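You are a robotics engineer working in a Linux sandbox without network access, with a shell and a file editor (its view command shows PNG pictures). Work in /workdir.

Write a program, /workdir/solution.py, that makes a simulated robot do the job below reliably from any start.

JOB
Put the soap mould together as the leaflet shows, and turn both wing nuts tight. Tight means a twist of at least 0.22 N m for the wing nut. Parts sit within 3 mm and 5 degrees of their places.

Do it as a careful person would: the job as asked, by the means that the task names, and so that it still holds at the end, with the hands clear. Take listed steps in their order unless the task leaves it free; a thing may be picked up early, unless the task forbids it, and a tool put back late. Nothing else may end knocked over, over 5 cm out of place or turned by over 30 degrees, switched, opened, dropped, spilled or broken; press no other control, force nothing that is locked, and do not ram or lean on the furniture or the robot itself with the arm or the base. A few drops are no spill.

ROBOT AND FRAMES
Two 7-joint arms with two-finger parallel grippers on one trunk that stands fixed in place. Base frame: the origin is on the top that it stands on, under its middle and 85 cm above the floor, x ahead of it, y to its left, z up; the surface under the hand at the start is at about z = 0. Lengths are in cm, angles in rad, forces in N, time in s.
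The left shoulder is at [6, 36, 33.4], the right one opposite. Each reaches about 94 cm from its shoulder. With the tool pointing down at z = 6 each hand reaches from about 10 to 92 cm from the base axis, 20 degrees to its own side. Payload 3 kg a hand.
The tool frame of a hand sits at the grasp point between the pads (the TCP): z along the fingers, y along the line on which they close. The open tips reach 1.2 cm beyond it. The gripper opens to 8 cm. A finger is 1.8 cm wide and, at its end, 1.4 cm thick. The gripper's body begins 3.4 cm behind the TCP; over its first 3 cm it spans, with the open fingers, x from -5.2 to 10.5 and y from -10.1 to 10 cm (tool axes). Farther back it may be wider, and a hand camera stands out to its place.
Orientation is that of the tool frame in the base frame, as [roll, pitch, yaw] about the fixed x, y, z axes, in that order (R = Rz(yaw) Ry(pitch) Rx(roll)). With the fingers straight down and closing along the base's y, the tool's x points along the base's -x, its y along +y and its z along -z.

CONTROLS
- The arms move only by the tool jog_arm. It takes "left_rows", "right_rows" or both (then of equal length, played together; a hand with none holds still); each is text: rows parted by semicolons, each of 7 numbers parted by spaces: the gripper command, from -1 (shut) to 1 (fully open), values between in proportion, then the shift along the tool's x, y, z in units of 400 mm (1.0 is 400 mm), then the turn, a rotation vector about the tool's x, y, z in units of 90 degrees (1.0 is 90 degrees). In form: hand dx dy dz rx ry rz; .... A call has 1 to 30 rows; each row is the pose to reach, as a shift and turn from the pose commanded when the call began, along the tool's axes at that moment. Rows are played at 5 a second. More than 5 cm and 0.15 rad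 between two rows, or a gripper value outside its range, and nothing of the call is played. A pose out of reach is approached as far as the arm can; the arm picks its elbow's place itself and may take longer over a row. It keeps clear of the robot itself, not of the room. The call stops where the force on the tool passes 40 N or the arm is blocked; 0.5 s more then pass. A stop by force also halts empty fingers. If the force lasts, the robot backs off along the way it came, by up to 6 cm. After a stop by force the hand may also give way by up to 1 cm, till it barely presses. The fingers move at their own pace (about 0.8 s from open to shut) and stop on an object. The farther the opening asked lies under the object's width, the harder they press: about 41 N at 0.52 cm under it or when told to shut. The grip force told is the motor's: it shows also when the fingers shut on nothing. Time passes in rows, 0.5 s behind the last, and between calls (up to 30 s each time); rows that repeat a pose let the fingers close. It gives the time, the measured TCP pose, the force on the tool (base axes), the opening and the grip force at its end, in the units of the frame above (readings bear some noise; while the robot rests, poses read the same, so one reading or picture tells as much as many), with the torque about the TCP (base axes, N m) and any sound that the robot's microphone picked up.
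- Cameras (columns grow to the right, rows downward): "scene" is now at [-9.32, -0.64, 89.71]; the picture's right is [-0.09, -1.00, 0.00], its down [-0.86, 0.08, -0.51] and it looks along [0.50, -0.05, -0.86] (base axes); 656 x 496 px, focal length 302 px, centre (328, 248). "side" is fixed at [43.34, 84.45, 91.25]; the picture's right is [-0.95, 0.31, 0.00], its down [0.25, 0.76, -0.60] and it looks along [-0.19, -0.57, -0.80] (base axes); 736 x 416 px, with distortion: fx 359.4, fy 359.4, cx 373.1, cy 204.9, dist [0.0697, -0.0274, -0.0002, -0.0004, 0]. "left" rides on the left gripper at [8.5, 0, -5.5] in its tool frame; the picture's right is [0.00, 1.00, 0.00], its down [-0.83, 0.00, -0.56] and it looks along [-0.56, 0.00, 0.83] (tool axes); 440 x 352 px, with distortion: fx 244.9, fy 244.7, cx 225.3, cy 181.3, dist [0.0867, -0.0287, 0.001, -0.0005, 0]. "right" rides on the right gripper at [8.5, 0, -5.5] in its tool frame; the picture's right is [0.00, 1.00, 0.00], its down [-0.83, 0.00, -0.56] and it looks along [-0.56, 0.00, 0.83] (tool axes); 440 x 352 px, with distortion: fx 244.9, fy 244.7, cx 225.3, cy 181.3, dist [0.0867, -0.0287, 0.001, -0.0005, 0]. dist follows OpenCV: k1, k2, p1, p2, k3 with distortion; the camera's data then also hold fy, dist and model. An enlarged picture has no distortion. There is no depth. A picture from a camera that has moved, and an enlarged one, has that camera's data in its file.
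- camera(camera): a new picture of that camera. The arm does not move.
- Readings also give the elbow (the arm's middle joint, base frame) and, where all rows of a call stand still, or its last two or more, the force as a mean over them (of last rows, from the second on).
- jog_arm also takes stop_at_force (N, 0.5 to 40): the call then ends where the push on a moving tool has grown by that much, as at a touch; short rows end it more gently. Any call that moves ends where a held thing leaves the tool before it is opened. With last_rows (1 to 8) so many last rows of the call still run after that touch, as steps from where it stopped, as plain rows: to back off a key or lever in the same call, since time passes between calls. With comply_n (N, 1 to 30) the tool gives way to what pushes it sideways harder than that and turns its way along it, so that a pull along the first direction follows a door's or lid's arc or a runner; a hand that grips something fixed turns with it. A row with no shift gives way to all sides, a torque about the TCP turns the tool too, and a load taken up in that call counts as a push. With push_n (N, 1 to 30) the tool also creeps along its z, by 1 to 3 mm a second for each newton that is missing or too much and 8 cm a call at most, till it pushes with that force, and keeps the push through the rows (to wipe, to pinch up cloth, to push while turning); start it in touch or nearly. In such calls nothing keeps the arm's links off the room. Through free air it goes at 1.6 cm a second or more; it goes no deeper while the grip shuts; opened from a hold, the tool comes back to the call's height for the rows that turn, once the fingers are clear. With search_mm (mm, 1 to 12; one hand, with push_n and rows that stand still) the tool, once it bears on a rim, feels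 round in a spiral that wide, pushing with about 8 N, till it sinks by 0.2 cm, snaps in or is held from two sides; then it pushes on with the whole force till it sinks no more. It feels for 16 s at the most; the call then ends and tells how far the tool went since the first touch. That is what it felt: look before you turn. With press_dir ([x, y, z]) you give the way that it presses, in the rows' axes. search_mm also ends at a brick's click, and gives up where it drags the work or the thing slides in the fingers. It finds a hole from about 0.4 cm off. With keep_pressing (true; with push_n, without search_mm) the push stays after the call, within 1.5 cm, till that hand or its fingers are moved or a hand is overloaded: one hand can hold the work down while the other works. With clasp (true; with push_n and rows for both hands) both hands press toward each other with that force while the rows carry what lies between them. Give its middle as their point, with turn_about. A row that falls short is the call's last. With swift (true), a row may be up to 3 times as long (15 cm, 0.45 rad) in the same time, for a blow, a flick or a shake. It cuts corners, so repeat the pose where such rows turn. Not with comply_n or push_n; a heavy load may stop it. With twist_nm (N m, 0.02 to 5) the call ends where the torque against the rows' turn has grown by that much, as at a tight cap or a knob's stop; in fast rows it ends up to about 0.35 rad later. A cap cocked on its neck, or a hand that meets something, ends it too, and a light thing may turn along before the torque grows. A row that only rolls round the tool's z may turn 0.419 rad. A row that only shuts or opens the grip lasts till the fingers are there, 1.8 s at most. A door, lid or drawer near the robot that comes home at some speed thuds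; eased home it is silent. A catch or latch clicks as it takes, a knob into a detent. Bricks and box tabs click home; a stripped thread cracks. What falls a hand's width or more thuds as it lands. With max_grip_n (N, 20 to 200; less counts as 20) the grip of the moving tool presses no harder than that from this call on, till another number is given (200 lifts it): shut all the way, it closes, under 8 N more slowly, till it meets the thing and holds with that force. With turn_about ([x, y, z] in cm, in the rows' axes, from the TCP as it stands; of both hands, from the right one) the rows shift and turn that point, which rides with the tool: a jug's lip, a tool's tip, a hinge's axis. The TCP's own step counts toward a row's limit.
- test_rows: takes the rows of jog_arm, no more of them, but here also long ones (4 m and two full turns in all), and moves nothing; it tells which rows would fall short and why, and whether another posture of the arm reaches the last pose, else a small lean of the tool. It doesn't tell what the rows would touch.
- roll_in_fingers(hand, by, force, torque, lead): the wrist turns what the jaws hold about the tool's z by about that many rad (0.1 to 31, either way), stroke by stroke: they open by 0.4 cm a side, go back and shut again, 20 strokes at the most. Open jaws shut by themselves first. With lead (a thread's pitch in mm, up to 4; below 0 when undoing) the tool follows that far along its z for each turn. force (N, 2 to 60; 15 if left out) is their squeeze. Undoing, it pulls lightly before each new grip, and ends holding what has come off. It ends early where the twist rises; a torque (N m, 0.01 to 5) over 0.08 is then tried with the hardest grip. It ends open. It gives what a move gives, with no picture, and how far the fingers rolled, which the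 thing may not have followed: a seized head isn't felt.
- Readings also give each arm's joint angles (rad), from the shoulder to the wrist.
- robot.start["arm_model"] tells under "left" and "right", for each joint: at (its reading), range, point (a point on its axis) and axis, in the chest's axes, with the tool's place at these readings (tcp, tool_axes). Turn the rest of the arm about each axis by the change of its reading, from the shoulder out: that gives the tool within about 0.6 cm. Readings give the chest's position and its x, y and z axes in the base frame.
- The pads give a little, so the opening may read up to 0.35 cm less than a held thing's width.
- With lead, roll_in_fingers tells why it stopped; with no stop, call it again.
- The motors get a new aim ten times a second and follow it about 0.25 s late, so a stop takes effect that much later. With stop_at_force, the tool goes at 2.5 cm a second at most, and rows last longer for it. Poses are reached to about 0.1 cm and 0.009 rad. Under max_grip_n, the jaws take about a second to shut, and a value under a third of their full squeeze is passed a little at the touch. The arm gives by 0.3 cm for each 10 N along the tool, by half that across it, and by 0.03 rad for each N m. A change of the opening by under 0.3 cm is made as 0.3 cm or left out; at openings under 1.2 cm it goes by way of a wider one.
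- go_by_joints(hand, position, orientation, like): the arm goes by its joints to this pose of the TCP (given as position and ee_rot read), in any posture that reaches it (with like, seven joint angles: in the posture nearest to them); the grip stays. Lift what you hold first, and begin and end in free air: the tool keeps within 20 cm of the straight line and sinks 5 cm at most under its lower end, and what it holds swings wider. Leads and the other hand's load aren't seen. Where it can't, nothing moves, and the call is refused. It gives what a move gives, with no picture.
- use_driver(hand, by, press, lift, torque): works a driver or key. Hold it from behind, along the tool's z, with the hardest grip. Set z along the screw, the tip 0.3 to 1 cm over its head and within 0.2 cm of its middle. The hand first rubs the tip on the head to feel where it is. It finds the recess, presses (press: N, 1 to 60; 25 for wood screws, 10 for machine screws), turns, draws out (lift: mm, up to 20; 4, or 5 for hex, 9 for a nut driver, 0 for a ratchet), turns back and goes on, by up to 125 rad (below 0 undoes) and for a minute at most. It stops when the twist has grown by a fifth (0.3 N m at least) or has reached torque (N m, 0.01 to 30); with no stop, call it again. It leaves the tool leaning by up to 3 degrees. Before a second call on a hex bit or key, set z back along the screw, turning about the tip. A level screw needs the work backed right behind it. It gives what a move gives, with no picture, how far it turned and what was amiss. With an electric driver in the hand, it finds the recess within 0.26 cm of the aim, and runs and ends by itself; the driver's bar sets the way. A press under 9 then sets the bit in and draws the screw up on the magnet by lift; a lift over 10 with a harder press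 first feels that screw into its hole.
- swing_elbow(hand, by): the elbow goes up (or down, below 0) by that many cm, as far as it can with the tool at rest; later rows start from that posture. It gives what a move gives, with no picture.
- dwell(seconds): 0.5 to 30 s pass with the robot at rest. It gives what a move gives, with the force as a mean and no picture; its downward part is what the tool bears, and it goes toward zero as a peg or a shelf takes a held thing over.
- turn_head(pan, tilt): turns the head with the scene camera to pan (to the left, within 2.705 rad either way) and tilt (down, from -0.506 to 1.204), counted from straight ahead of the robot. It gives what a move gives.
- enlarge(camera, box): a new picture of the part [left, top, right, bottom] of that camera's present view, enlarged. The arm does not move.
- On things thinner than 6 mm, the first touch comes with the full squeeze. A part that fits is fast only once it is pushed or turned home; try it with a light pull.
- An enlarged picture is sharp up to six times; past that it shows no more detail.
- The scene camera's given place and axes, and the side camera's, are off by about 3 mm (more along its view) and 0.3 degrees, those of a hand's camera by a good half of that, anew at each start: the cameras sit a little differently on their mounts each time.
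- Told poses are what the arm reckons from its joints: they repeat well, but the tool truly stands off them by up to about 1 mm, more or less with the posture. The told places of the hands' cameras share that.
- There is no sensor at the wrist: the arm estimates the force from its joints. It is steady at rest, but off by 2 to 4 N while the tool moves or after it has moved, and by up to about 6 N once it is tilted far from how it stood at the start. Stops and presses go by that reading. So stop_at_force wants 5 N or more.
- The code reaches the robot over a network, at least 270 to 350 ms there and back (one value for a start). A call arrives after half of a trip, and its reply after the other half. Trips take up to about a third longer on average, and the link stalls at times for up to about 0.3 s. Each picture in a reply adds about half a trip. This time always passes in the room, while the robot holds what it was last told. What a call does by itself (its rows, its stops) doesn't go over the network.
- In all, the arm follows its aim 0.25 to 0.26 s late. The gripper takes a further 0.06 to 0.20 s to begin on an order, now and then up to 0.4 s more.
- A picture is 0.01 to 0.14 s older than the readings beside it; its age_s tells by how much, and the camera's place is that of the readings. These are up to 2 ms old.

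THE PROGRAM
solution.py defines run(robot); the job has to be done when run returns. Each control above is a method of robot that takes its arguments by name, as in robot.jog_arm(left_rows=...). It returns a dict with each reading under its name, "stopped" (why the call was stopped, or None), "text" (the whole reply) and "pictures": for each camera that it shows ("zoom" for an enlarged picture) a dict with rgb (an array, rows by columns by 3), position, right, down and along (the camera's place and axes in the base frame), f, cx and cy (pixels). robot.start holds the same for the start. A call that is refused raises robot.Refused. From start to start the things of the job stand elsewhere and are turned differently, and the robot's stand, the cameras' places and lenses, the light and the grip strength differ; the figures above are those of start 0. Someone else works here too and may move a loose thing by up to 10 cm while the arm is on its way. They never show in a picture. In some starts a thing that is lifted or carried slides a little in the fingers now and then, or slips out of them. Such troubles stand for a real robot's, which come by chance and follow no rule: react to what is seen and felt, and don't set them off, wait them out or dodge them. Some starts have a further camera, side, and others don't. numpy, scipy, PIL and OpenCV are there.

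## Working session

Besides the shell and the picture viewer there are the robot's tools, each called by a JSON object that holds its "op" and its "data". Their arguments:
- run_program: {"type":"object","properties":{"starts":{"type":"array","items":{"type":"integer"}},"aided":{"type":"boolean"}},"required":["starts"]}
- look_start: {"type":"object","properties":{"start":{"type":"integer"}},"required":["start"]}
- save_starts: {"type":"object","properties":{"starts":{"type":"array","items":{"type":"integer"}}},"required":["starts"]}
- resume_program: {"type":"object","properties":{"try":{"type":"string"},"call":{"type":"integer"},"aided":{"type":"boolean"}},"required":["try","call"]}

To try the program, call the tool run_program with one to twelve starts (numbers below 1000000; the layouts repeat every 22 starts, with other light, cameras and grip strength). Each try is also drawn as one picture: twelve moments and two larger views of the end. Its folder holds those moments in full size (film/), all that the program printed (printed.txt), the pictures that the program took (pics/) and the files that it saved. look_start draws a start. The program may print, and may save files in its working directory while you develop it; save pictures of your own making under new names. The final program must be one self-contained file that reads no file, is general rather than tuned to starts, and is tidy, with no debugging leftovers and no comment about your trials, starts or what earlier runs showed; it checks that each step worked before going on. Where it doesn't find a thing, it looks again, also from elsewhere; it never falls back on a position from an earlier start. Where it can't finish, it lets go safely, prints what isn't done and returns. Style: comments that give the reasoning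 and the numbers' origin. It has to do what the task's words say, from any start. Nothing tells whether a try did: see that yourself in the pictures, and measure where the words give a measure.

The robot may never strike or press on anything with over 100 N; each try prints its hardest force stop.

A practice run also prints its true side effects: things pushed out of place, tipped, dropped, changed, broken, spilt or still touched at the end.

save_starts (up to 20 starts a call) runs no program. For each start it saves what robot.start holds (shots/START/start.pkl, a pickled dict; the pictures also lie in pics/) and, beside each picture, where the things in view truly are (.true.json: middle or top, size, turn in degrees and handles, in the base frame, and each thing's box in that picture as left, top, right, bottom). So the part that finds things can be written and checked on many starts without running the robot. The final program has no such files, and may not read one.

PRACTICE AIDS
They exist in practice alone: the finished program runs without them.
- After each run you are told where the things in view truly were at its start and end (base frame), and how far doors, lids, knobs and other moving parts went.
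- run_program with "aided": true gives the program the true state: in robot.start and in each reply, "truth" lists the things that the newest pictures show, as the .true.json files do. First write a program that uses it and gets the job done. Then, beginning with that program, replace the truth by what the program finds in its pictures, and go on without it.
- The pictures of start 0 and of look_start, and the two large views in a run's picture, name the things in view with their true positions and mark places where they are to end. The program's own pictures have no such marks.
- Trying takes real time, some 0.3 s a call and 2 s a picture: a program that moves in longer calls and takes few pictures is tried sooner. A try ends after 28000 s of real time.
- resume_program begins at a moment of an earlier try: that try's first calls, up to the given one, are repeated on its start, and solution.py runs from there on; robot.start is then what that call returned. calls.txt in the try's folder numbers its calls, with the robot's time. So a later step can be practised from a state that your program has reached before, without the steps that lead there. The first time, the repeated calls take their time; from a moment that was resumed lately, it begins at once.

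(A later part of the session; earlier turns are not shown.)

```bash
cd /workdir && wc -l dev/src/* && cat dev/lg && ls runs | tail -20
```

```text
    11 dev/src/00_head.py
    73 dev/src/10_geometry.py
   190 dev/src/20_shapes.py
    99 dev/src/25_bench.py
   159 dev/src/30_vision.py
   198 dev/src/35_search.py
   113 dev/src/40_chain.py
   254 dev/src/50_arm.py
   119 dev/src/55_eyes.py
   321 dev/src/60_plans.py
   311 dev/src/70_hands.py
   193 dev/src/80_job.py
  2041 total
#!/bin/bash
# lg RUN [from [to]] : the main events of a run
awk -v a=${2:-0} -v b=${3:-99999} '($1>=a && $1<=b) || $1!~/^[0-9]+$/' /workdir/runs/$1*/log.txt | grep -E "${P:-INSPECT|SETBACK|take |drag [lr]|hand_over|set_down|put_back|recognise ->|tighten|torque|Error|REFUSED|File}" | grep -v "^ *[0-9]* *[0-9.]* *\. jog.*twist" | cut -c1-${W:-190}
026_start1
026_start2
027_start0
027_start10
027_start18
027_start8
028_start10
029_start10
030_start0
030_start12
030_start13
030_start14
030_start20
030_start3
031_start0
031_start1
031_start12
031_start16
031_start17
031_start5
```

```bash
cd /workdir && cat dev/src/70_hands* 
```

```text
# ----------------------------------------------------------------------------
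# Taking and placing
# ----------------------------------------------------------------------------

class Lost(Setback):
    """A part is not where it was thought to be."""

    def __init__(self, part, how):
        super().__init__(f"the {part.kind} {how}")
        self.part = part


def steer(arm, goal, **options):
    """Straight to a tool pose. Going on from the commanded pose takes out what the arm lags by."""
    return arm.line(goal @ inv(arm.pose) @ arm.aim, **options)


def lower(arm, goal, force):
    """Down to a tool pose and 3 mm on, as the arm gives that much. Returns how far over it the tool stops."""
    steer(arm, lifted(goal, -0.3), stride=0.4, stop_at_force=force)
    return arm.pose[2, 3] - goal[2, 3]


def work_in(arm, goal):
    """The same for a fit, which has only 0.6 mm of play: where the part bears on a rim, it feels round for its way."""
    short, before = lower(arm, goal, 8), np.inf
    while 0.25 < short < before - 0.15:
        arm.play([arm.aim] * 2, push_n=10, search_mm=3, press_dir=(-arm.aim[2, :3]).tolist())
        short, before = arm.pose[2, 3] - goal[2, 3], short
    return short


def check_grip(arm):
    """The jaws stay apart by the part's width, less the give of the pads, while they hold it."""
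    part = arm.held
    part.pose = arm.pose @ arm.hold
    if not max(arm.grasp.width - 0.45, 0.15) < arm.width < arm.grasp.width + 0.3:
        arm.held = None
        part.pose = lifted(part.pose, min(0, 3 - part.middle[2]))  # it has fallen
        raise Lost(part, "is not in the fingers")


def close_on(arm, part, grasp):
    """Shuts the fingers on a part. The pads bring it into their plane and leave it as it is otherwise."""
    off = step_of(inv(arm.pose) @ part.pose @ grasp.tool) * (1, 0, 1, 0, 1, 0)
    arm.grip(0)
    arm.held, arm.grasp, arm.hold = part, grasp, from_step(off) @ inv(grasp.tool)
    check_grip(arm)


def look_at_hold(arm, picture):
    """Measures how the part lies in the fingers.

    One view can hardly tell a shift along the part from one toward the camera, so a slide counts
    only where it explains the picture clearly better than a firm hold does.
    """
    part = arm.held
    fits = [fit_pose(part.shape, arm.pose @ arm.hold, [picture], (slide, 0.05, slide, 0.003, swing, 0.01),
                     [], reach, arm.pose[:3, :3])
            for slide, swing, reach in ((0.04, 0.01, 0.15), (0.3, 0.08, 0.3), (0.6, 0.2, 0.8))]
    where, support = fits[np.argmax([support - 0.04 * k for k, (_, support) in enumerate(fits)])]
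    if support < 0.35:
        raise Setback(f"the {part.kind} does not lie in the fingers as it should")
    arm.hold, part.pose = inv(arm.pose) @ where, where


def reach_for(plan, opening):
    """Brings the hand over a part and looks where exactly that is."""
    arm, part = plan.arm, plan.part
    arm.other.park()
    arm.grip(opening)
    arm.hover(part.pose @ plan.grasp.tool, 5)
    # It may have been moved since it was seen, and a nut that lay level may have rolled.
    level = part.kind == "wing nut" and np.abs(part.pose[2, :3:2]).max() < 0.14
    picture = snap(arm, np.r_[carry(part.pose, part.shape.corners), around(part.middle, 3.5)])
    where, support = max((fit_pose(part.shape, part.pose @ turn(Z, roll), [picture], (0.2, 0.2, 0.02, 0.01, 0.01, 0.05),
                                   arm.bench.hiders((part,)), 0.35)
                          for roll in ((0, NUT_ROLL, -NUT_ROLL) if level else [0])), key=lambda fit: fit[1])
    if support < 0.4 or gap(where, part.pose)[1] > 10 * DEG:
        raise Lost(part, "is no longer where it was")
    part.pose = where
    part.visited.append(where)


def touch_down(arm, goal):
    """Down to a tool pose, the last 6 mm slowly; returns whether the fingers met something."""
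    arm.line(lifted(goal, 2.5))
    return (steer(arm, lifted(goal, 0.6), stride=0.5, stop_at_force=8)
            or steer(arm, goal, stride=0.1, stop_at_force=8))


def take(plan):
    """Takes the part and lifts it clear."""
    arm, part, grasp = plan.arm, plan.part, plan.grasp
    reach_for(plan, opening_for(grasp.width))
    # For a nut the fingers feel for the floor, so as to catch all there is of its lower wing.
    goal = lifted(part.pose @ grasp.tool, -0.15 if part.kind == "wing nut" else 0)
    if touch_down(arm, goal):
        if gap(goal, arm.pose)[0] > 0.35:
            raise Lost(part, "was not found by the fingers")
        arm.line(lifted(arm.aim, 0.1))  # off the floor, so that the fingers can slide
    close_on(arm, part, grasp)
    arm.line(arm.above(arm.aim, 2), stride=1.5)
    check_grip(arm)


def drag(plan):
    """Draws a part along the floor under the tips of the shut fingers."""
    arm, part = plan.arm, plan.part
    move = (plan.target - part.pose)[:3, 3] * (1, 1, 0)
    reach_for(plan, 0)
    touch_down(arm, lifted(part.pose @ plan.grasp.tool, -0.5))
    start, count = arm.aim, round(np.linalg.norm(move) / 0.4)
    arm.play([pose(move * k / count) @ start for k in range(count + 1)], push_n=7, press_dir=(-start[2, :3]).tolist())
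    part.pose = pose(arm.pose[:3, 3] - start[:3, 3]) @ part.pose
    arm.line(arm.above(arm.aim, 5), stride=2)


def hand_over(give, receive):
    """One arm takes the part and holds it out; the other takes it from there."""
    giver, taker, part = give.arm, receive.arm, give.part
    take(give)
    giver.travel(give.target @ give.grasp.tool)
    check_grip(giver)
    look_at_hold(giver, snap(giver))
    taker.grip(opening_for(receive.grasp.width) + 1)
    taker.travel(part.pose @ receive.grasp.tool @ shift(z=-6))
    check_grip(giver)
    in_front = [(CUBE, each) for each in giver.pose @ hand_boxes(giver.width)]
    part.pose, support = fit_pose(part.shape, part.pose, [snap(taker)], (0.15,) * 3 + (0.02,) * 3, in_front, 0.4)
    if support < 0.35 or steer(taker, part.pose @ receive.grasp.tool, stride=0.5, stop_at_force=8):
        taker.line(taker.aim @ shift(z=-6))
        raise Setback(f"the {taker.side} hand does not get at the {part.kind}")
    close_on(taker, part, receive.grasp)
    giver.held = None
    giver.grip(opening_for(give.grasp.width) + 1)
    giver.line(giver.aim @ shift(z=-6))
    giver.park()
    check_grip(taker)


def let_go(arm):
    """Opens the fingers and rises clear of the part."""
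    part, arm.held = arm.held, None
    part.pose = arm.pose @ arm.hold
    arm.grip(opening_for(arm.grasp.width))
    arm.line(arm.above(arm.aim, 5), stride=2)


def bring(arm, target, height):
    """Carries the held part to some height over a pose, and measures its hold there."""
    arm.hover(target @ inv(arm.hold), height)
    check_grip(arm)
    look_at_hold(arm, snap(arm))


def set_down(arm, target):
    """Puts the held part on the table or the board."""
    part = arm.held
    bring(arm, target, 3)
    goal = target @ inv(arm.hold)
    arm.line(lifted(goal, 1))
    lower(arm, goal, 5)
    check_grip(arm)
    arm.line(lifted(arm.aim, 0.15))  # pressed on the floor, a leaning part would be flicked away
    let_go(arm)


def put_back(arm):
    """Returns the held part to where it was taken from or, with no way there, lowers it onto what is under it."""
    part = arm.held
    try:
        arm.hover(part.visited[-1] @ inv(arm.hold), 3)
        work_in(arm, part.visited[-1] @ inv(arm.hold))
    except Setback:
        lower(arm, lifted(arm.pose, -carry(arm.pose @ arm.hold, part.shape.corners)[:, 2].min()), 5)
    let_go(arm)


# How far over its seat each kind first meets the mould.
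ENTRY = {"side": BASE_TOP - GROOVE_FLOOR, "long divider": BASE_TOP - GROOVE_FLOOR, "end": MOULD_TOP - BASE_TOP,
         "cross divider": MOULD_TOP - BASE_TOP, "clamp block": STUD_TOP - BASE_TOP, "wing nut": STUD_TOP - THREAD_TOP}


def see_mould(bench, picture):
    """The mould's frame as a picture has it, which takes out what the arm is off by just there."""
    boards = [part for part in bench.seated() if part.is_board]
    shape = assembly(tuple((part.kind, *step_of(part.seat).round(6)) for part in boards))
    return fit_pose(shape, bench.frame, [picture], (0.1, 0.1, 0.05, 0.002, 0.002, 0.005), bench.hiders(boards)[1:], 0.25)[0]


def put_in(arm, target):
    """Puts the held part into its seat, steering by pictures that show both it and the base."""
    part, bench = arm.held, arm.bench
    seat, entry = inv(bench.frame) @ target, ENTRY[part.kind]
    bring(arm, target, entry + 2)
    for _ in range(3):
        arm.line(lifted(target, entry + 1.5) @ inv(arm.hold))
        for height in (0.8, 0.3):
            picture = snap(arm)
            check_grip(arm)
            look_at_hold(arm, picture)
            goal = see_mould(bench, picture) @ seat @ inv(arm.hold)
            steer(arm, lifted(goal, entry + height))
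        short = work_in(arm, goal)
        check_grip(arm)
        if short < 0.35:
            let_go(arm)
            return check_seat(arm, part, target)
        arm.line(lifted(arm.aim, entry + 1 - short), stride=1)
    raise Setback(f"the {part.kind} stops {10 * short:.0f} mm over its seat")


def in_place(part, target):
    """Whether a part is as near its place as the job asks: 3 mm and 5 degrees. A nut may have gone on down its thread."""
    off, angle = part.middle - carry(target, part.shape.middle), gap(part.pose, target)[1]
    if part.kind == "wing nut":
        return np.linalg.norm([*off[:2], max(off[2], 0)]) < 0.3 and angle < 20 * DEG
    return np.linalg.norm(off) < 0.3 and angle < 4.5 * DEG


def check_seat(arm, part, target):
    """Looks whether the part, let go, stands in its seat."""
    bench = arm.bench
    picture = snap(arm, np.r_[carry(target, part.shape.corners), around(part.middle, 6)])
    part.pose = target
    frame = see_mould(bench, picture)
    where, support = fit_pose(part.shape, frame @ inv(bench.frame) @ target, [picture],
                              (0.1, 0.1, 0.1, 0.05, 0.05, 0.05), bench.hiders((part,)), 0.25)
    part.pose = bench.frame @ inv(frame) @ where
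    if support < 0.35 or not in_place(part, target):
        raise Lost(part, "does not stand in its seat")
    part.pose, part.seat = target, inv(bench.frame) @ target


# ----------------------------------------------------------------------------
# Tightening
# ----------------------------------------------------------------------------

# The fingers work as a spanner: 2.2 cm apart and across the wings, they meet them after 43 degrees.
# Squeezed between the pads instead, the wings' tips would cam out before the nut is tight.
SPANNER, CLEAR_OF_WINGS, PLAY = 2.2, 5.4, 43 * DEG
TWIST = 0.6  # N m: the 0.22 asked for, and the 0.3 by which the arm's reading may be off


def spin(arm, angle, stride=0.4, **options):
    """Turns the hand about its fingers, clockwise from above. Returns why it stopped, if it did."""
    start, count = arm.aim, int(np.ceil(abs(angle) / stride))
    stopped = arm.play([start @ turn(Z, angle * k / count) for k in (*range(1, count + 1), count)], **options)
    if stopped:
        arm.aim = start @ turn(Z, yaw_of(inv(start) @ arm.pose))
    return stopped


def tighten(arms, nut):
    """Runs a nut down its stud by half turns, and pulls it tight."""
    bench = arms[0].bench

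    def across(where):
        """The hand over the stud, its pads level with the wings all the way down."""
        return from_above((*where[:2, 3], bench.frame[2, 3] + BLOCK_TOP + 2.1), yaw_of(where))

    options = [(arm.approach(tool)[1] + 3 * (arm is not arms[0]), arm, tool)
               for arm in arms for tool in (across(nut.pose), across(nut.pose) @ turn(Z, np.pi))]
    _, arm, tool = min(options, key=lambda option: option[0])
    arm.other.park()
    arm.grip(CLEAR_OF_WINGS)
    arm.hover(tool, 3)
    stud = see_stud(arm, nut)
    # Each stroke ends at the same roll of the wrist, so that the strokes lie mid-way between its stops.
    end = (np.pi + PLAY) / 2
    spin(arm, (arm.roll + yaw_of(tool) - yaw_of(across(nut.pose)) + end) % np.pi - end - arm.roll)
    if steer(arm, pose(across(stud)[:3, 3], arm.pose[:3, :3]), stride=0.5, stop_at_force=8):
        raise Setback("the fingers do not get down beside the wing nut")
    # 6 mm of thread at a pitch of 1 mm are 12 half turns; some strokes are shorter.
    for _ in range(20):
        arm.grip(SPANNER)
        holds = "torque" in str(spin(arm, end - arm.roll, twist_nm=TWIST))
        if holds:
            # Ease off, and feel slowly that it is the nut that holds against the hand.
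            spin(arm, -0.5)
            holds = "torque" in str(spin(arm, 0.9, stride=0.05, twist_nm=TWIST))
        wings = arm.aim @ turn(Z, -PLAY)
        nut.pose = pose(nut.pose[:3, 3]) @ turn(Z, yaw_of(wings))
        spin(arm, -0.5)
        arm.grip(CLEAR_OF_WINGS)
        if holds:
            break
        spin(arm, yaw_of(inv(arm.aim) @ wings) - np.pi * (arm.roll > PLAY))
    else:
        raise Setback("the wing nut does not get tight")
    arm.line(lifted(wings, 3))
    see_stud(arm, nut)
    if nut.pose[2, 3] - bench.frame[2, 3] > BLOCK_TOP + 0.3:
        raise Setback("the wing nut is stuck above its block")
    nut.tight = True


def see_stud(arm, nut):
    """Measures how high a nut is on its stud and how its wings stand. Returns the stud's foot."""
    picture = snap(arm, around(nut.middle, 8))
    stud = see_mould(arm.bench, picture) @ shift(*nut.seat[:2, 3])
    where, support = max((fit_pose(nut.shape, stud @ shift(z=height) @ turn(Z, yaw_of(nut.pose) + off * DEG), [picture],
                                   (0.03, 0.03, 0.2, 0.01, 0.01, 0.2), arm.bench.hiders((nut,)), 0.3)
                          for height in (BLOCK_TOP, THREAD_TOP) for off in (0, -15, 15)), key=lambda fit: fit[1])
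    if support < 0.35:
        raise Lost(nut, "is not to be seen on its stud")
    nut.pose = where
    return stud
```

```bash
cd /workdir && cat dev/src/80_job* 
```

```text
# ----------------------------------------------------------------------------
# The job
# ----------------------------------------------------------------------------

QUARTER = turn(Z, 90 * DEG)
# The leaflet's steps: each part's kind and its seat in the frame of the mould. A nut goes as
# far as the start of its thread; a block's lip points at the middle.
LEAFLET = ([("side", shift(x, 0, GROOVE_FLOOR) @ QUARTER) for x in (SIDE_X, -SIDE_X)]
           + [("long divider", shift(0, 0, GROOVE_FLOOR) @ QUARTER)]
           + [("end", shift(0, y, BASE_TOP)) for y in (END_Y, -END_Y)]
           + [("cross divider", shift(0, y, BASE_TOP)) for y in (0, CELL_Y, -CELL_Y)]
           + [("clamp block", shift(0, way * STUD_Y, BASE_TOP) @ turn(Z, -way * 90 * DEG)) for way in (1, -1)]
           + [("wing nut", shift(0, y, THREAD_TOP)) for y in (STUD_Y, -STUD_Y)])
KIT = collections.Counter(kind for kind, _ in LEAFLET)
# Places for the camera that between them look behind everything on the bench.
OUTLOOKS = [(31, -3, 50), (28, -20, 42), (30, 16, 42), (42, -6, 42)]


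class Job:
    def __init__(self, robot):
        readings, self.bench = dict(robot.start), Bench()
        self.left, self.right = (Arm(robot, side, readings, self.bench) for side in ("left", "right"))
        self.left.other, self.right.other = self.right, self.left

    @property
    def arms(self):
        """Both arms, the one that is over the bench first."""
        return sorted((self.left, self.right), key=lambda arm: abs(arm.pose[1, 3]))

    def loose(self, kind):
        return [part for part in self.bench.parts if part.kind == kind and part.seat is None]

    def missing(self, kind):
        return KIT[kind] - sum(part.kind == kind for part in self.bench.parts)

    # Finding things

    def survey(self):
        """Finds the base, measures both cameras on it and finds the parts."""
        bench = self.bench
        for arm in self.arms:
            arm.line(shift(-8, 0, max(4, 38 - arm.aim[2, 3])) @ arm.aim)
        for eye in OUTLOOKS:
            overlook(self.left, eye)
            picture = mosaic(self.left)
            frame, support = find_base(picture)
            if support > 0.45:
                break
        else:
            raise Setback("the base is nowhere to be seen")
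        bench.frame = frame
        bench.parts = [Part(kind, frame @ slot) for kind, slot in SLOTS]
        calibrate(self.left, [picture])
        picture.wood = self.left.wood
        for part, (_, slot) in zip(bench.parts, SLOTS):
            part.pose = bench.frame @ slot
        bench.parts = [part for part in bench.parts if verify(
            part.kind, part.pose, [picture], bench.hiders((part,)), (0.3, 0.05, 0.02, 0.02, 0.005, 0.005), 0.3)[1] > 0.45]
        self.search(picture)
        calibrate(self.right)

    def search(self, picture):
        """Looks closely at whatever in a wide picture may be a missing part."""
        bench = self.bench
        guesses = {kind: [Part(kind, where) for where, score in sightings(kind, picture, bench) if score > 0.35]
                   for kind in KIT if self.missing(kind)}
        likely = {kind: parts[:self.missing(kind)] for kind, parts in guesses.items()}
        bench.parts += sum(likely.values(), [])  # to keep the hand off them meanwhile
        for kind, parts in guesses.items():
            for part in parts[:len(likely[kind]) + 2]:
                if part in bench.parts or self.missing(kind):
                    self.confirm(part)

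    def confirm(self, part):
        """Keeps a part among the known ones only if close pictures show it near its pose."""
        bench = self.bench
        edgewise = carry(part.pose, [(x, 0, z) for x in (-12, 0, 12) for z in (-20, 25)]) if part.is_board else ()
        pictures = close_ups([arm for arm in self.arms if arm.wood is not None], part.middle, part.shape.size / 2, edgewise)
        if part in bench.parts:
            bench.parts.remove(part)
        if pictures:
            where, support = recognise(part.kind, pictures, part.middle, bench)
            if support > 0.48:
                # What lies about on the floor lies on it: that is surer than the height in the pictures.
                corners = carry(where, part.shape.corners)
                sunk = (bench.floor(corners) - corners[:, 2]).max()
                part.pose, part.seat, part.tight = lifted(where, sunk if abs(sunk) < 0.35 else 0), None, False
                bench.parts.append(part)

    def find(self, kind):
        """Looks from one place after another until no part of a kind is missing."""
        for eye in OUTLOOKS:
            if self.missing(kind):
                overlook(self.left, eye)
                self.search(mosaic(self.left))
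        if not self.loose(kind):
            raise Setback(f"no {kind} is to be seen")

    # Putting together

    def fit_next(self, kind, seat):
        """One move toward a step of the leaflet."""
        self.left.errand = self.right.errand = None
        self.find(kind)
        parts, arms = self.loose(kind), self.arms
        for part, (_, target) in itertools.product(parts, seat_poses(self.bench, kind, seat)):
            if in_place(part, target):
                part.seat = inv(self.bench.frame) @ target
                return
        plan = cheapest(plan_fit(arms, part, seat) for part in parts)
        if not parts[0].is_board and (plan is None or plan.cost > 9):
            detour = cheapest(plan_detour(arms, part, seat) for part in parts)
            if detour and detour is cheapest([plan, detour]):
                take(detour)
                set_down(detour.arm, detour.target)
                return self.confirm(detour.part)
        if plan:
            take(plan)
            return put_in(plan.arm, plan.target)
        for part in parts:
            if plans := part.is_board and plan_handover(arms, part, seat):
                hand_over(*plans)
                return put_in(plans[1].arm, plans[1].target)
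        if plan := cheapest(plan_drag(arms, part) for part in parts if part.middle[2] < 3.2):
            drag(plan)
            return self.confirm(plan.part)
        raise Lost(parts[0], "lies where no hand gets at it")

    def recover(self, setback):
        """Gets both hands empty and into free air, and looks for what has gone astray."""
        print(f"Setback: {setback}")
        lost = [setback.part] if isinstance(setback, Lost) else []
        rough_reach.cache_clear()
        for arm in self.arms:
            if arm.errand is not None:
                arm.mishaps.append((arm.errand, 1 if isinstance(setback, Lost) else 4))
                arm.errand = None
            if arm.held:
                lost.append(arm.held)
                with contextlib.suppress(Lost):
                    check_grip(arm)
                    put_back(arm)
            if arm.opening == 0:
                arm.grip(opening_for(arm.width))
            if arm.pose[2, 3] < 15:
                arm.line(arm.above(arm.aim, 4))
        for part in lost:
            self.confirm(part)

    def fitted(self, kind, seat):
        """The part of that kind that is in a seat, if one is."""
        return next((part for part in self.bench.seated() if part.kind == kind and gap(part.seat, seat)[0] < 1), None)

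    def assemble(self):
        for kind, seat in LEAFLET:
            for _ in range(24):
                try:
                    part = self.fitted(kind, seat)
                    if part is None:
                        self.fit_next(kind, seat)
                    elif kind == "wing nut" and not part.tight:
                        tighten(self.arms, part)
                    else:
                        break
                except Setback as setback:
                    self.recover(setback)
            else:
                raise Setback(f"the {kind} is not in")

    def inspect(self):
        """A last look at the whole mould: every part has to show in its seat."""
        bench = self.bench
        pictures = close_ups(self.arms, carry(bench.frame, MOULD_TOP * Z), 13)
        if not pictures:
            raise Setback("the mould could not be looked over")
        for part in bench.seated():
            where, support = verify(part.kind, part.pose, pictures, bench.hiders((part,)), (0.1,) * 3 + (0.02,) * 3, 0.25)
            if support < 0.25 or gap(where, part.pose)[0] > 0.4:
                raise Setback(f"a {part.kind} does not show in its seat")


def run(robot):
    job = Job(robot)
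    try:
        job.survey()
        job.assemble()
        job.inspect()
        print("The mould is together and both wing nuts are tight.")
    except Setback as setback:
        print(f"Not done: {setback}")
    for arm in job.arms:
        with contextlib.suppress(Setback):
            arm.park()
```

```bash
cd /workdir && cat dev/src/60_plans* 
```

```text
# ----------------------------------------------------------------------------
# Choosing how to take a part
# ----------------------------------------------------------------------------

Grasp = collections.namedtuple("Grasp", "tool width cost")  # tool: its pose in the part's frame
Plan = collections.namedtuple("Plan", "arm part grasp target cost")
# Costs are in no unit: about 1 for each thing that is a little tight or awkward.
STOPOVER = 2  # the cost of setting a part down and taking it up again
STEEPEST = 1.8  # a hand leans by 60 degrees at the most


def opening_for(width):
    """4 mm to spare on each side. Under 1.2 cm the jaws would go by way of a wider opening."""
    return max(width + 0.8, 1.25)


@functools.cache
def grasps(kind):
    """The ways to hold a kind of part."""
    shape, found = SHAPES[kind], []
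    (length, thickness, height), all_round = shape.high - shape.low, range(-180, 180, 10)

    def add(point, closing, straight, width, tilts, cost=0.0, pads=((0, 0),)):
        """Fingers along `straight`, or tilted about the line of closing. `point` lies at one of
        `pads`, which are places on the pad: along the tool's x and z."""
        for tilt, side, (aside, ahead) in itertools.product(tilts, (1, -1), pads):
            tool = tool_pose(point, side * closing, carry(turn(closing, tilt * DEG), straight)) @ shift(-aside, 0, -ahead)
            found.append(Grasp(tool, width, cost + abs(aside) + ahead ** 2))

    if kind == "wing nut":
        # The wings' tips give a hold that leaves the hole free, however the nut lies.
        add((0, 0, 1.8), X, -Z, 4.1, all_round, pads=list(itertools.product((0, -0.35, 0.35, -0.7, 0.7), (0.15, 0.45, 0.7))))
        # Once it has rolled, the lower tip is 4 mm over the floor. Only level fingers get down to
        # that, and they catch it with the lowest corner of a pad.
        for roll, way in itertools.product((NUT_ROLL, -NUT_ROLL), (1, -1)):
            level, down = carry(turn(Z, roll), [X, way * Y])
            add(1.87 * Z + 0.4 * down, level, down, 4.05, range(-50, 51, 10), 1,
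                [(0, 0.9), (0.45, 0.95), (-0.45, 0.95), (0.66, 0.96), (-0.66, 0.96)])
        # To move it only: one finger under the hub and one between the wings.
        add((0, 0, 0.73), Z, Y, 1.46, all_round, 1, pads=[(0, ahead) for ahead in (0.5, 0.8, 1.05, 1.25, 1.45)])
    elif kind == "clamp block":
        for level, (closing, width) in itertools.product((1.1, 2.7, 4.5), ((Y, 2.6), (X, 3.6))):
            add((0, 0, level), closing, -Z, width, all_round, pads=((0, 0), (0, 0.6), (0, 1.1)))
        add((0.65, 0, 4.9), X, -Z, 4.9, all_round, 0.3, pads=((0, 0), (0, 0.4)))
    else:
        # The pads lie between the notches: on a whole tooth, and in the mould within a cell
        # or, half off the board's end, outside the sides.
        places = (2.1, 6.4) if kind in ("side", "long divider") else (2.7, 3.3, 7.55)
        for place, way in itertools.product(places, (1, -1)):
            cost = 0.15 * place + (place > 7)
            for depth in (0.35, 0.05):
                add((way * place, 0, height - depth), Y, -Z, thickness, range(-45, 46, 15), cost + 0.35 - depth)
            add((way * place, 0, 0.35), Y, Z, thickness, range(-45, 46, 15), cost)
            for face in (1, -1):
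                # A flat board is taken by its edges, with the tips short of what it lies on.
                add((way * place, face * (thickness / 2 - 1.3), height / 2), Z, face * Y, height, [0], cost,
                    [(0, ahead) for ahead in (0, 0.3, 0.85) if ahead < thickness - 0.3])
        if kind in ("end", "cross divider"):
            # Their tops are plain: only an end in the camera's view tells if they slide in the fingers.
            ends = [(length / 2, 0, height), (-length / 2, 0, height)]
            for k, grasp in enumerate(found):
                local = carry(inv(grasp.tool @ CAMERA), ends)
                found[k] = grasp._replace(cost=grasp.cost + 3 * (np.abs(local[:, 1] / local[:, 2]).min() > 0.6))
    hands = np.array([grasp.tool @ hand_boxes(opening_for(grasp.width)) for grasp in found])
    return [grasp for grasp, room in zip(found, clearance(hands, shape.boxes)) if room > 0.1]


def crowding(obstacles, tools, widths):
    """What it costs to come down to these tool poses with open fingers; inf where the hand would touch."""
    opened = {width: hand_boxes(opening_for(width)) for width in set(widths)}
    hands = np.array(tools)[:, None] @ np.array([opened[width] for width in widths])
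    fingers, body = np.full((2, len(hands)), 2.0)
    for height in (0, 1.5, 3, 5):
        free = (fingers > 0.04) & (body > 0.3)
        for room, boxes in ((fingers, hands[free, :6]), (body, hands[free, 6:])):
            room[free] = np.minimum(room[free], clearance(lifted(boxes, height), obstacles, 2))
    cost = 3 * np.maximum(0, 0.5 - fingers) + np.maximum(0, 1.5 - body)
    return np.where((fingers > 0.04) & (body > 0.3), cost, np.inf)


def slant(tool, where):
    """How far a tool in a part's frame is from pointing down, in units of 35 degrees: the tilt of its camera."""
    return np.arccos(np.clip(-(where[..., 2, :3] * tool[..., :3, 2]).sum(-1), -1, 1)) / (35 * DEG)


def ways_to_hold(bench, part, where):
    """The grasps for which there is room with a part at some pose, the cheapest first, with their costs."""
    choice = [grasp for grasp in grasps(part.kind) if slant(grasp.tool, where) < 2]
    if not choice:
        return []
    costs = crowding(bench.boxes((part,)), [where @ grasp.tool for grasp in choice], [grasp.width for grasp in choice])
    costs += [grasp.cost + 0.5 * slant(grasp.tool, where) for grasp in choice]
    return [(costs[k], choice[k]) for k in costs.argsort() if costs[k] < np.inf]


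def cheapest(plans):
    return min(filter(None, plans), key=lambda plan: plan.cost, default=None)


def plan_move(arms, part, targets, steepest):
    """The easiest way for one arm to take a part to one of `targets`, pairs of cost and pose; or None."""
    bench, ways = arms[0].bench, ways_to_hold(arms[0].bench, part, part.pose)
    if not ways or not targets:
        return None
    obstacles, reaches = bench.boxes((part,)), {}
    tools, poses = np.array([grasp.tool for _, grasp in ways]), np.array([where for _, where in targets])
    slants = slant(tools[:, None], poses)
    costs = np.where(slants < steepest, slants, np.inf) + np.add.outer([way[0] for way in ways], [each[0] for each in targets])
    pairs = np.transpose(np.unravel_index(costs.argsort(axis=None)[:np.isfinite(costs).sum()], costs.shape))
    best, tried = Plan(None, part, None, None, np.inf), 0
    for first in range(0, len(pairs), 300):
        way, target = pairs[first:first + 300].T
        if costs[way[0], target[0]] > best.cost or tried > 500:
            break
        batch = costs[way, target] + crowding(obstacles, poses[target] @ tools[way], [ways[k][1].width for k in way])
        for k, arm in itertools.product(batch.argsort()[:40], arms):
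            grasp, where = ways[way[k]][1], poses[target[k]]
            cost = batch[k] + 0.5 * (arm is not arms[0])  # changing arms takes two long moves
            if cost + 0.3 < best.cost:
                if (arm, way[k]) not in reaches:
                    reaches[arm, way[k]] = arm.approach(part.pose @ grasp.tool)
                joints, strain = reaches[arm, way[k]]
                if cost + strain < best.cost:
                    tried += 1
                    best = cheapest([best, Plan(arm, part, grasp, where, cost + strain + arm.approach(where @ grasp.tool, joints)[1])])
    return best if best.arm else None


def seat_poses(bench, kind, seat):
    """The poses of a part that count as being in its seat."""
    count = {"clamp block": 1, "wing nut": 12}.get(kind, 2)
    return [(0, bench.frame @ seat @ turn(Z, 2 * np.pi * k / count)) for k in range(count)]


def free_spots(bench, part):
    """Places where a block or a nut has a level floor to itself: between the robot and the base, and in the racks."""
    spots = carry(bench.frame, list(itertools.product((-23, -20, -13, -10, -3.5), range(-27, 25, 6), [0])))
    spots[:, 2] = bench.floor(spots)
    pad = box(*[(-0.45 * part.shape.size, 0.45 * part.shape.size)] * 2, (0.3, 5))
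    return [spot for spot in spots if clearance(pose(spot) @ pad[None], bench.boxes((part,))) > 0.1
            and (bench.floor(carry(pose(spot) @ pad, CUBE.corners)) == spot[2]).all()]


@functools.cache
def ways_to_lie(kind):
    """Poses in which to let go of a block or a nut on the floor, what they cost, and which of them each settles in."""
    if kind == "clamp block":
        ways = [(turn(axis, 90 * DEG), 0, 0) for axis in (0 * X, X, -X, -Y)]
    else:
        # Let go up to 30 degrees off upright, a nut rocks onto its foot: it topples only from 43 on.
        ways = [(turn(X, lean * 10 * DEG) @ turn(Z, roll), (lean / 1.8) ** 2, -lean)
                for roll in (0, NUT_ROLL, -NUT_ROLL) for lean in range(-3, 4)]
        ways += [(turn(axis, 90 * DEG) @ turn(Z, roll), 0, 0) for roll in (NUT_ROLL, -NUT_ROLL) for axis in (X, -X)]
    poses, costs, steps = map(np.array, zip(*ways))
    poses = poses @ pose(-SHAPES[kind].middle)
    poses[:, 2, 3] -= [carry(where, SHAPES[kind].corners)[:, 2].min() for where in poses]
    return poses, costs, np.arange(len(ways)) + steps


def bearings(tools):
    """The heading, in twelfths of a turn, and the tilt, in tens of degrees, of tools that close level."""
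    return (np.round(np.arctan2(-tools[:, 0, 1], tools[:, 1, 1]) / (30 * DEG)).astype(int) % 12,
            np.round(np.arctan2(tools[:, 2, 0], -tools[:, 2, 2]) / (10 * DEG)).astype(int))


@functools.cache
def rough_reach(arm, point, heading, tilt):
    return arm.approach(from_above(point, heading * 30 * DEG, tilt * 10 * DEG))[1]


def stopovers(arms, part, seat):
    """Poses in which to set a block or a nut down, each with the cost of the best way on into the seat.

    The costs are worked out backward from the seat, for hand poses rounded to a lattice.
    """
    bench, held = arms[0].bench, grasps(part.kind)
    obstacles, spots = bench.boxes((part,)), free_spots(bench, part)
    tools, widths, efforts = map(np.array, zip(*held))
    lies, lie_costs, settles = ways_to_lie(part.kind)

    def holds(poses, obstacles):
        """Which grasps have room at which of these poses, the tools there, and the costs."""
        placed, slants = poses[:, None] @ tools, slant(tools, poses[:, None])
        which, grasp = np.nonzero((np.abs(placed[..., 2, 1]) < 0.1) & (slants < STEEPEST))
        free = crowding(obstacles, placed[which, grasp], widths[grasp]) < np.inf
        which, grasp = which[free], grasp[free]
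        return which, grasp, placed[which, grasp], slants[which, grasp] + efforts[grasp] / 2

    # For each arm and grasp: the cost of finishing with the part in that hand.
    finish = np.full((len(arms), len(held)), np.inf)
    _, grasp, placed, costs = holds(np.array([where for _, where in seat_poses(bench, part.kind, seat)]), obstacles)
    for row, arm in zip(finish, arms):
        point = tuple(placed[:, :3, 3].mean(0).round())
        np.minimum.at(row, grasp, costs + [rough_reach(arm, point, *bearing) for bearing in zip(*bearings(placed))])

    # For each arm, spot, yaw of the part and hold on the floor: the cost of having the hand there.
    lie, grasp, placed, costs = holds(lies, box((-40, 40), (-40, 40), (-9, 0))[None])
    headings, tilts = bearings(placed)
    stances, stance = np.unique(np.c_[tilts, np.ceil(4 * placed[:, 2, 3]) / 4], axis=0, return_inverse=True)
    lattice = list(itertools.product(spots, range(12), stances))
    crowded = crowding(obstacles, [from_above(spot + height * Z, heading * 30 * DEG, tilt * 10 * DEG)
                                   for spot, heading, (tilt, height) in lattice], [2] * len(lattice))
    table = np.array([[cost + rough_reach(arm, tuple(spot + 2 * Z), heading, tilt) if cost < np.inf else cost
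                       for cost, (spot, heading, (tilt, _)) in zip(crowded, lattice)] for arm in arms])
    hand = table.reshape(len(arms), len(spots), 12, -1)[:, :, (np.arange(12)[:, None] + headings) % 12, stance] + costs

    for _ in range(2):  # once to stand it up, and once to bring it to where that can be done
        onward = np.full((len(lies), 12, len(spots)), np.inf)
        np.minimum.at(onward, lie, (hand + finish[:, None, None, grasp]).min(0).T)
        onward = onward[settles].T + lie_costs + STOPOVER
        np.minimum.at(finish.T, grasp, (hand + onward[:, :, lie]).min((1, 2)).T)
    return [(onward[k, yaw, m], pose(spots[k]) @ turn(Z, yaw * 30 * DEG) @ lies[m]) for k, yaw, m in np.argwhere(onward < np.inf)]


def plan_fit(arms, part, seat):
    """Straight into the seat. With a board the hand stays within 35 degrees of upright, so its camera sees the way in."""
    return plan_move(arms, part, seat_poses(arms[0].bench, part.kind, seat), 1 if part.is_board else STEEPEST)


def settled(part, where):
    """The pose in which a part comes to rest when it is let go on the floor."""
    if where[2, 2] < 0.8:
        return where
    return shift(*where[:2, 3], carry(where, part.shape.corners)[:, 2].min()) @ turn(Z, yaw_of(where))


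def plan_detour(arms, part, seat):
    """To a place from which a block or a nut goes on better, and not to one where it has been. Or None."""
    targets, unwanted = stopovers(arms, part, seat), part.visited + [part.pose]
    for _ in range(8):
        targets = [(cost, where) for cost, where in targets if all(np.greater(gap(where, each), (3, 0.4)).any() for each in unwanted)]
        plan = plan_move(arms, part, targets, STEEPEST)
        if plan is None:
            return None
        # The lattice is rough: make sure of the move after this one.
        promised = next(cost for cost, where in targets if np.array_equal(where, plan.target))
        now, part.pose = part.pose, settled(part, plan.target)
        onward = plan_move(arms, part, seat_poses(arms[0].bench, part.kind, seat)
                           + [target for target in targets if target[0] < promised - STOPOVER], STEEPEST)
        part.pose = now
        if onward and onward.cost < promised + 3:
            return plan
        unwanted = [plan.target]
    return None


def plan_drag(arms, part):
    """For a part that no grasp gets at: where to press on it, and where to draw it, out into the open. Or None."""
    bench, corners = arms[0].bench, carry(part.pose, part.shape.corners)
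    obstacles, bottom = bench.boxes((part,)), corners[:, 2].min()
    top = np.r_[part.middle[:2], corners[:, 2].max()]
    stances = list(itertools.product(range(12), (0, 1.5, -1.5)))

    def pressing(point):
        """The tools whose tips are just over a point."""
        return [from_above(point + 0.3 * Z, heading * 30 * DEG, tilt * 10 * DEG) @ shift(z=-1.2) for heading, tilt in stances]

    def room(move):
        """How far the moved part is from the things that rise above what it lies on."""
        rising = obstacles[:, 2, 3] + np.abs(obstacles[:, 2, :3]).sum(1) > bottom + move[2] + 0.3
        return clearance(pose(move) @ part.boxes, obstacles[rising], 3)

    tools, plans = pressing(top), []
    starts = {(arm, k): cost + abs(stances[k][1]) / 2 + arm.approach(tools[k])[1]
              for k, cost in enumerate(crowding(obstacles, tools, [0] * len(tools))) if cost < np.inf for arm in arms}
    for length, bearing in itertools.product((3, 6, 9), np.arange(12) * 30 * DEG):
        move = carry(turn(Z, bearing), length * X)
        if min(room(share * move) for share in spread(length, 0.7)) < min(room(0 * move), 0.2) - 0.05:
            continue
        crowded = np.max([crowding(obstacles, pressing(top + share * move), [0] * len(tools)) for share in (0.3, 0.65, 1)], 0)
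        move[2] = min(0, bench.floor(corners + move).min() - bottom)
        ends = {(arm, k): cost + rough_reach(arm, tuple((top + move).round()), *stances[k])
                for k, cost in enumerate(crowded) if cost < np.inf for arm in arms}
        # However the part turns on the way, it is best off where hands get at it from many sides.
        gain = 2 * room(move) + np.sqrt(sum(cost < 3 for cost in ends.values())) - 0.1 * length
        plans += [Plan(arm, part, Grasp(inv(part.pose) @ tools[k], 0, 0), pose(move) @ part.pose, cost - gain)
                  for arm, k in ends if (cost := starts.get((arm, k), np.inf) + ends[arm, k]) < np.inf]
    return cheapest(plans)


def meetings(giver, given, taken):
    """Poses in the air for a part that two hands hold by these grasps, each wrist on its own side."""
    wrists = np.array([carry(grasp.tool, -20 * Z) for grasp in (given, taken)])
    middle = (given.tool[:3, 3] + taken.tool[:3, 3]) / 2
    leftward = unit(wrists[0] - wrists[1]) * np.sign(giver.chain.shoulder[1])
    upward = np.cross(np.cross(leftward, wrists.mean(0) - middle + (0.1, 0.2, 0.3)), leftward)
    return [shift(x, 0, z) @ turn(Z, yaw * DEG) @ turn(Y, lean * DEG) @ inv(tool_pose(middle, leftward, upward))
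            for lean, (x, z), yaw in itertools.product((0, -30), ((33, 26), (38, 36)), (0, 25, -25))]


def plan_handover(arms, part, seat):
    """Two plans for a board: one arm takes it and holds it out, the other takes it on into the seat. Or None."""
    bench = arms[0].bench

    def within_reach(arm, where):
        ways = ((cost + arm.approach(where @ grasp.tool)[1], grasp) for cost, grasp in ways_to_hold(bench, part, where))
        return [Plan(arm, part, grasp, where, cost)
                for cost, grasp in itertools.islice((way for way in ways if way[0] < np.inf), 30)]

    pairs = [pair for giver, taker in (arms, arms[::-1]) for pair in itertools.product(
        within_reach(giver, part.pose),
        [plan for _, where in seat_poses(bench, part.kind, seat) for plan in within_reach(taker, where)])]
    for give, receive in sorted(pairs, key=lambda pair: pair[0].cost + pair[1].cost):
        # Each hand comes or goes along its fingers, and the robot keeps 2 cm between them.
        hands = [plan.grasp.tool @ np.array([shift(z=-back) for back in (0, 3, 6)])[:, None]
                 @ hand_boxes(opening_for(plan.grasp.width) + 1) for plan in (give, receive)]
        if min(clearance(hands[0], hands[1][0]).min(), clearance(hands[1], hands[0][0]).min()) < 2.2:
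            continue
        for meeting in meetings(give.arm, give.grasp, receive.grasp):
            arms_there, strain = [], 0
            for plan, hand in zip((give, receive), hands):
                tool = meeting @ plan.grasp.tool
                joints, cost = plan.arm.posture(tool, None, tool @ shift(z=-6))
                strain += cost + 9 * (clearance(meeting @ hand, bench.boxes((part,))).min() < 2)
                if strain > 2:
                    break
                arms_there.append(np.concatenate([plan.arm.chain.limbs(joints)[0], meeting @ hand[0]]))
            else:
                if clearance(*arms_there) > 2.2:
                    return give._replace(target=meeting), receive
    return None
```

```bash
cd /workdir && for s in 1 12; do echo == $s; dev/lg 031_start$s/ 0 700 2>/dev/null | sed 's/wing nut/nut/g; s/  */ /g' | grep -v recognise | cut -c1-170 | head -60; done; ls runs/031_start1/
```

```text
== 1
== 12
calls.txt
film
film.png
log.txt
pics
printed.txt
solution.py
tape.pkl
```

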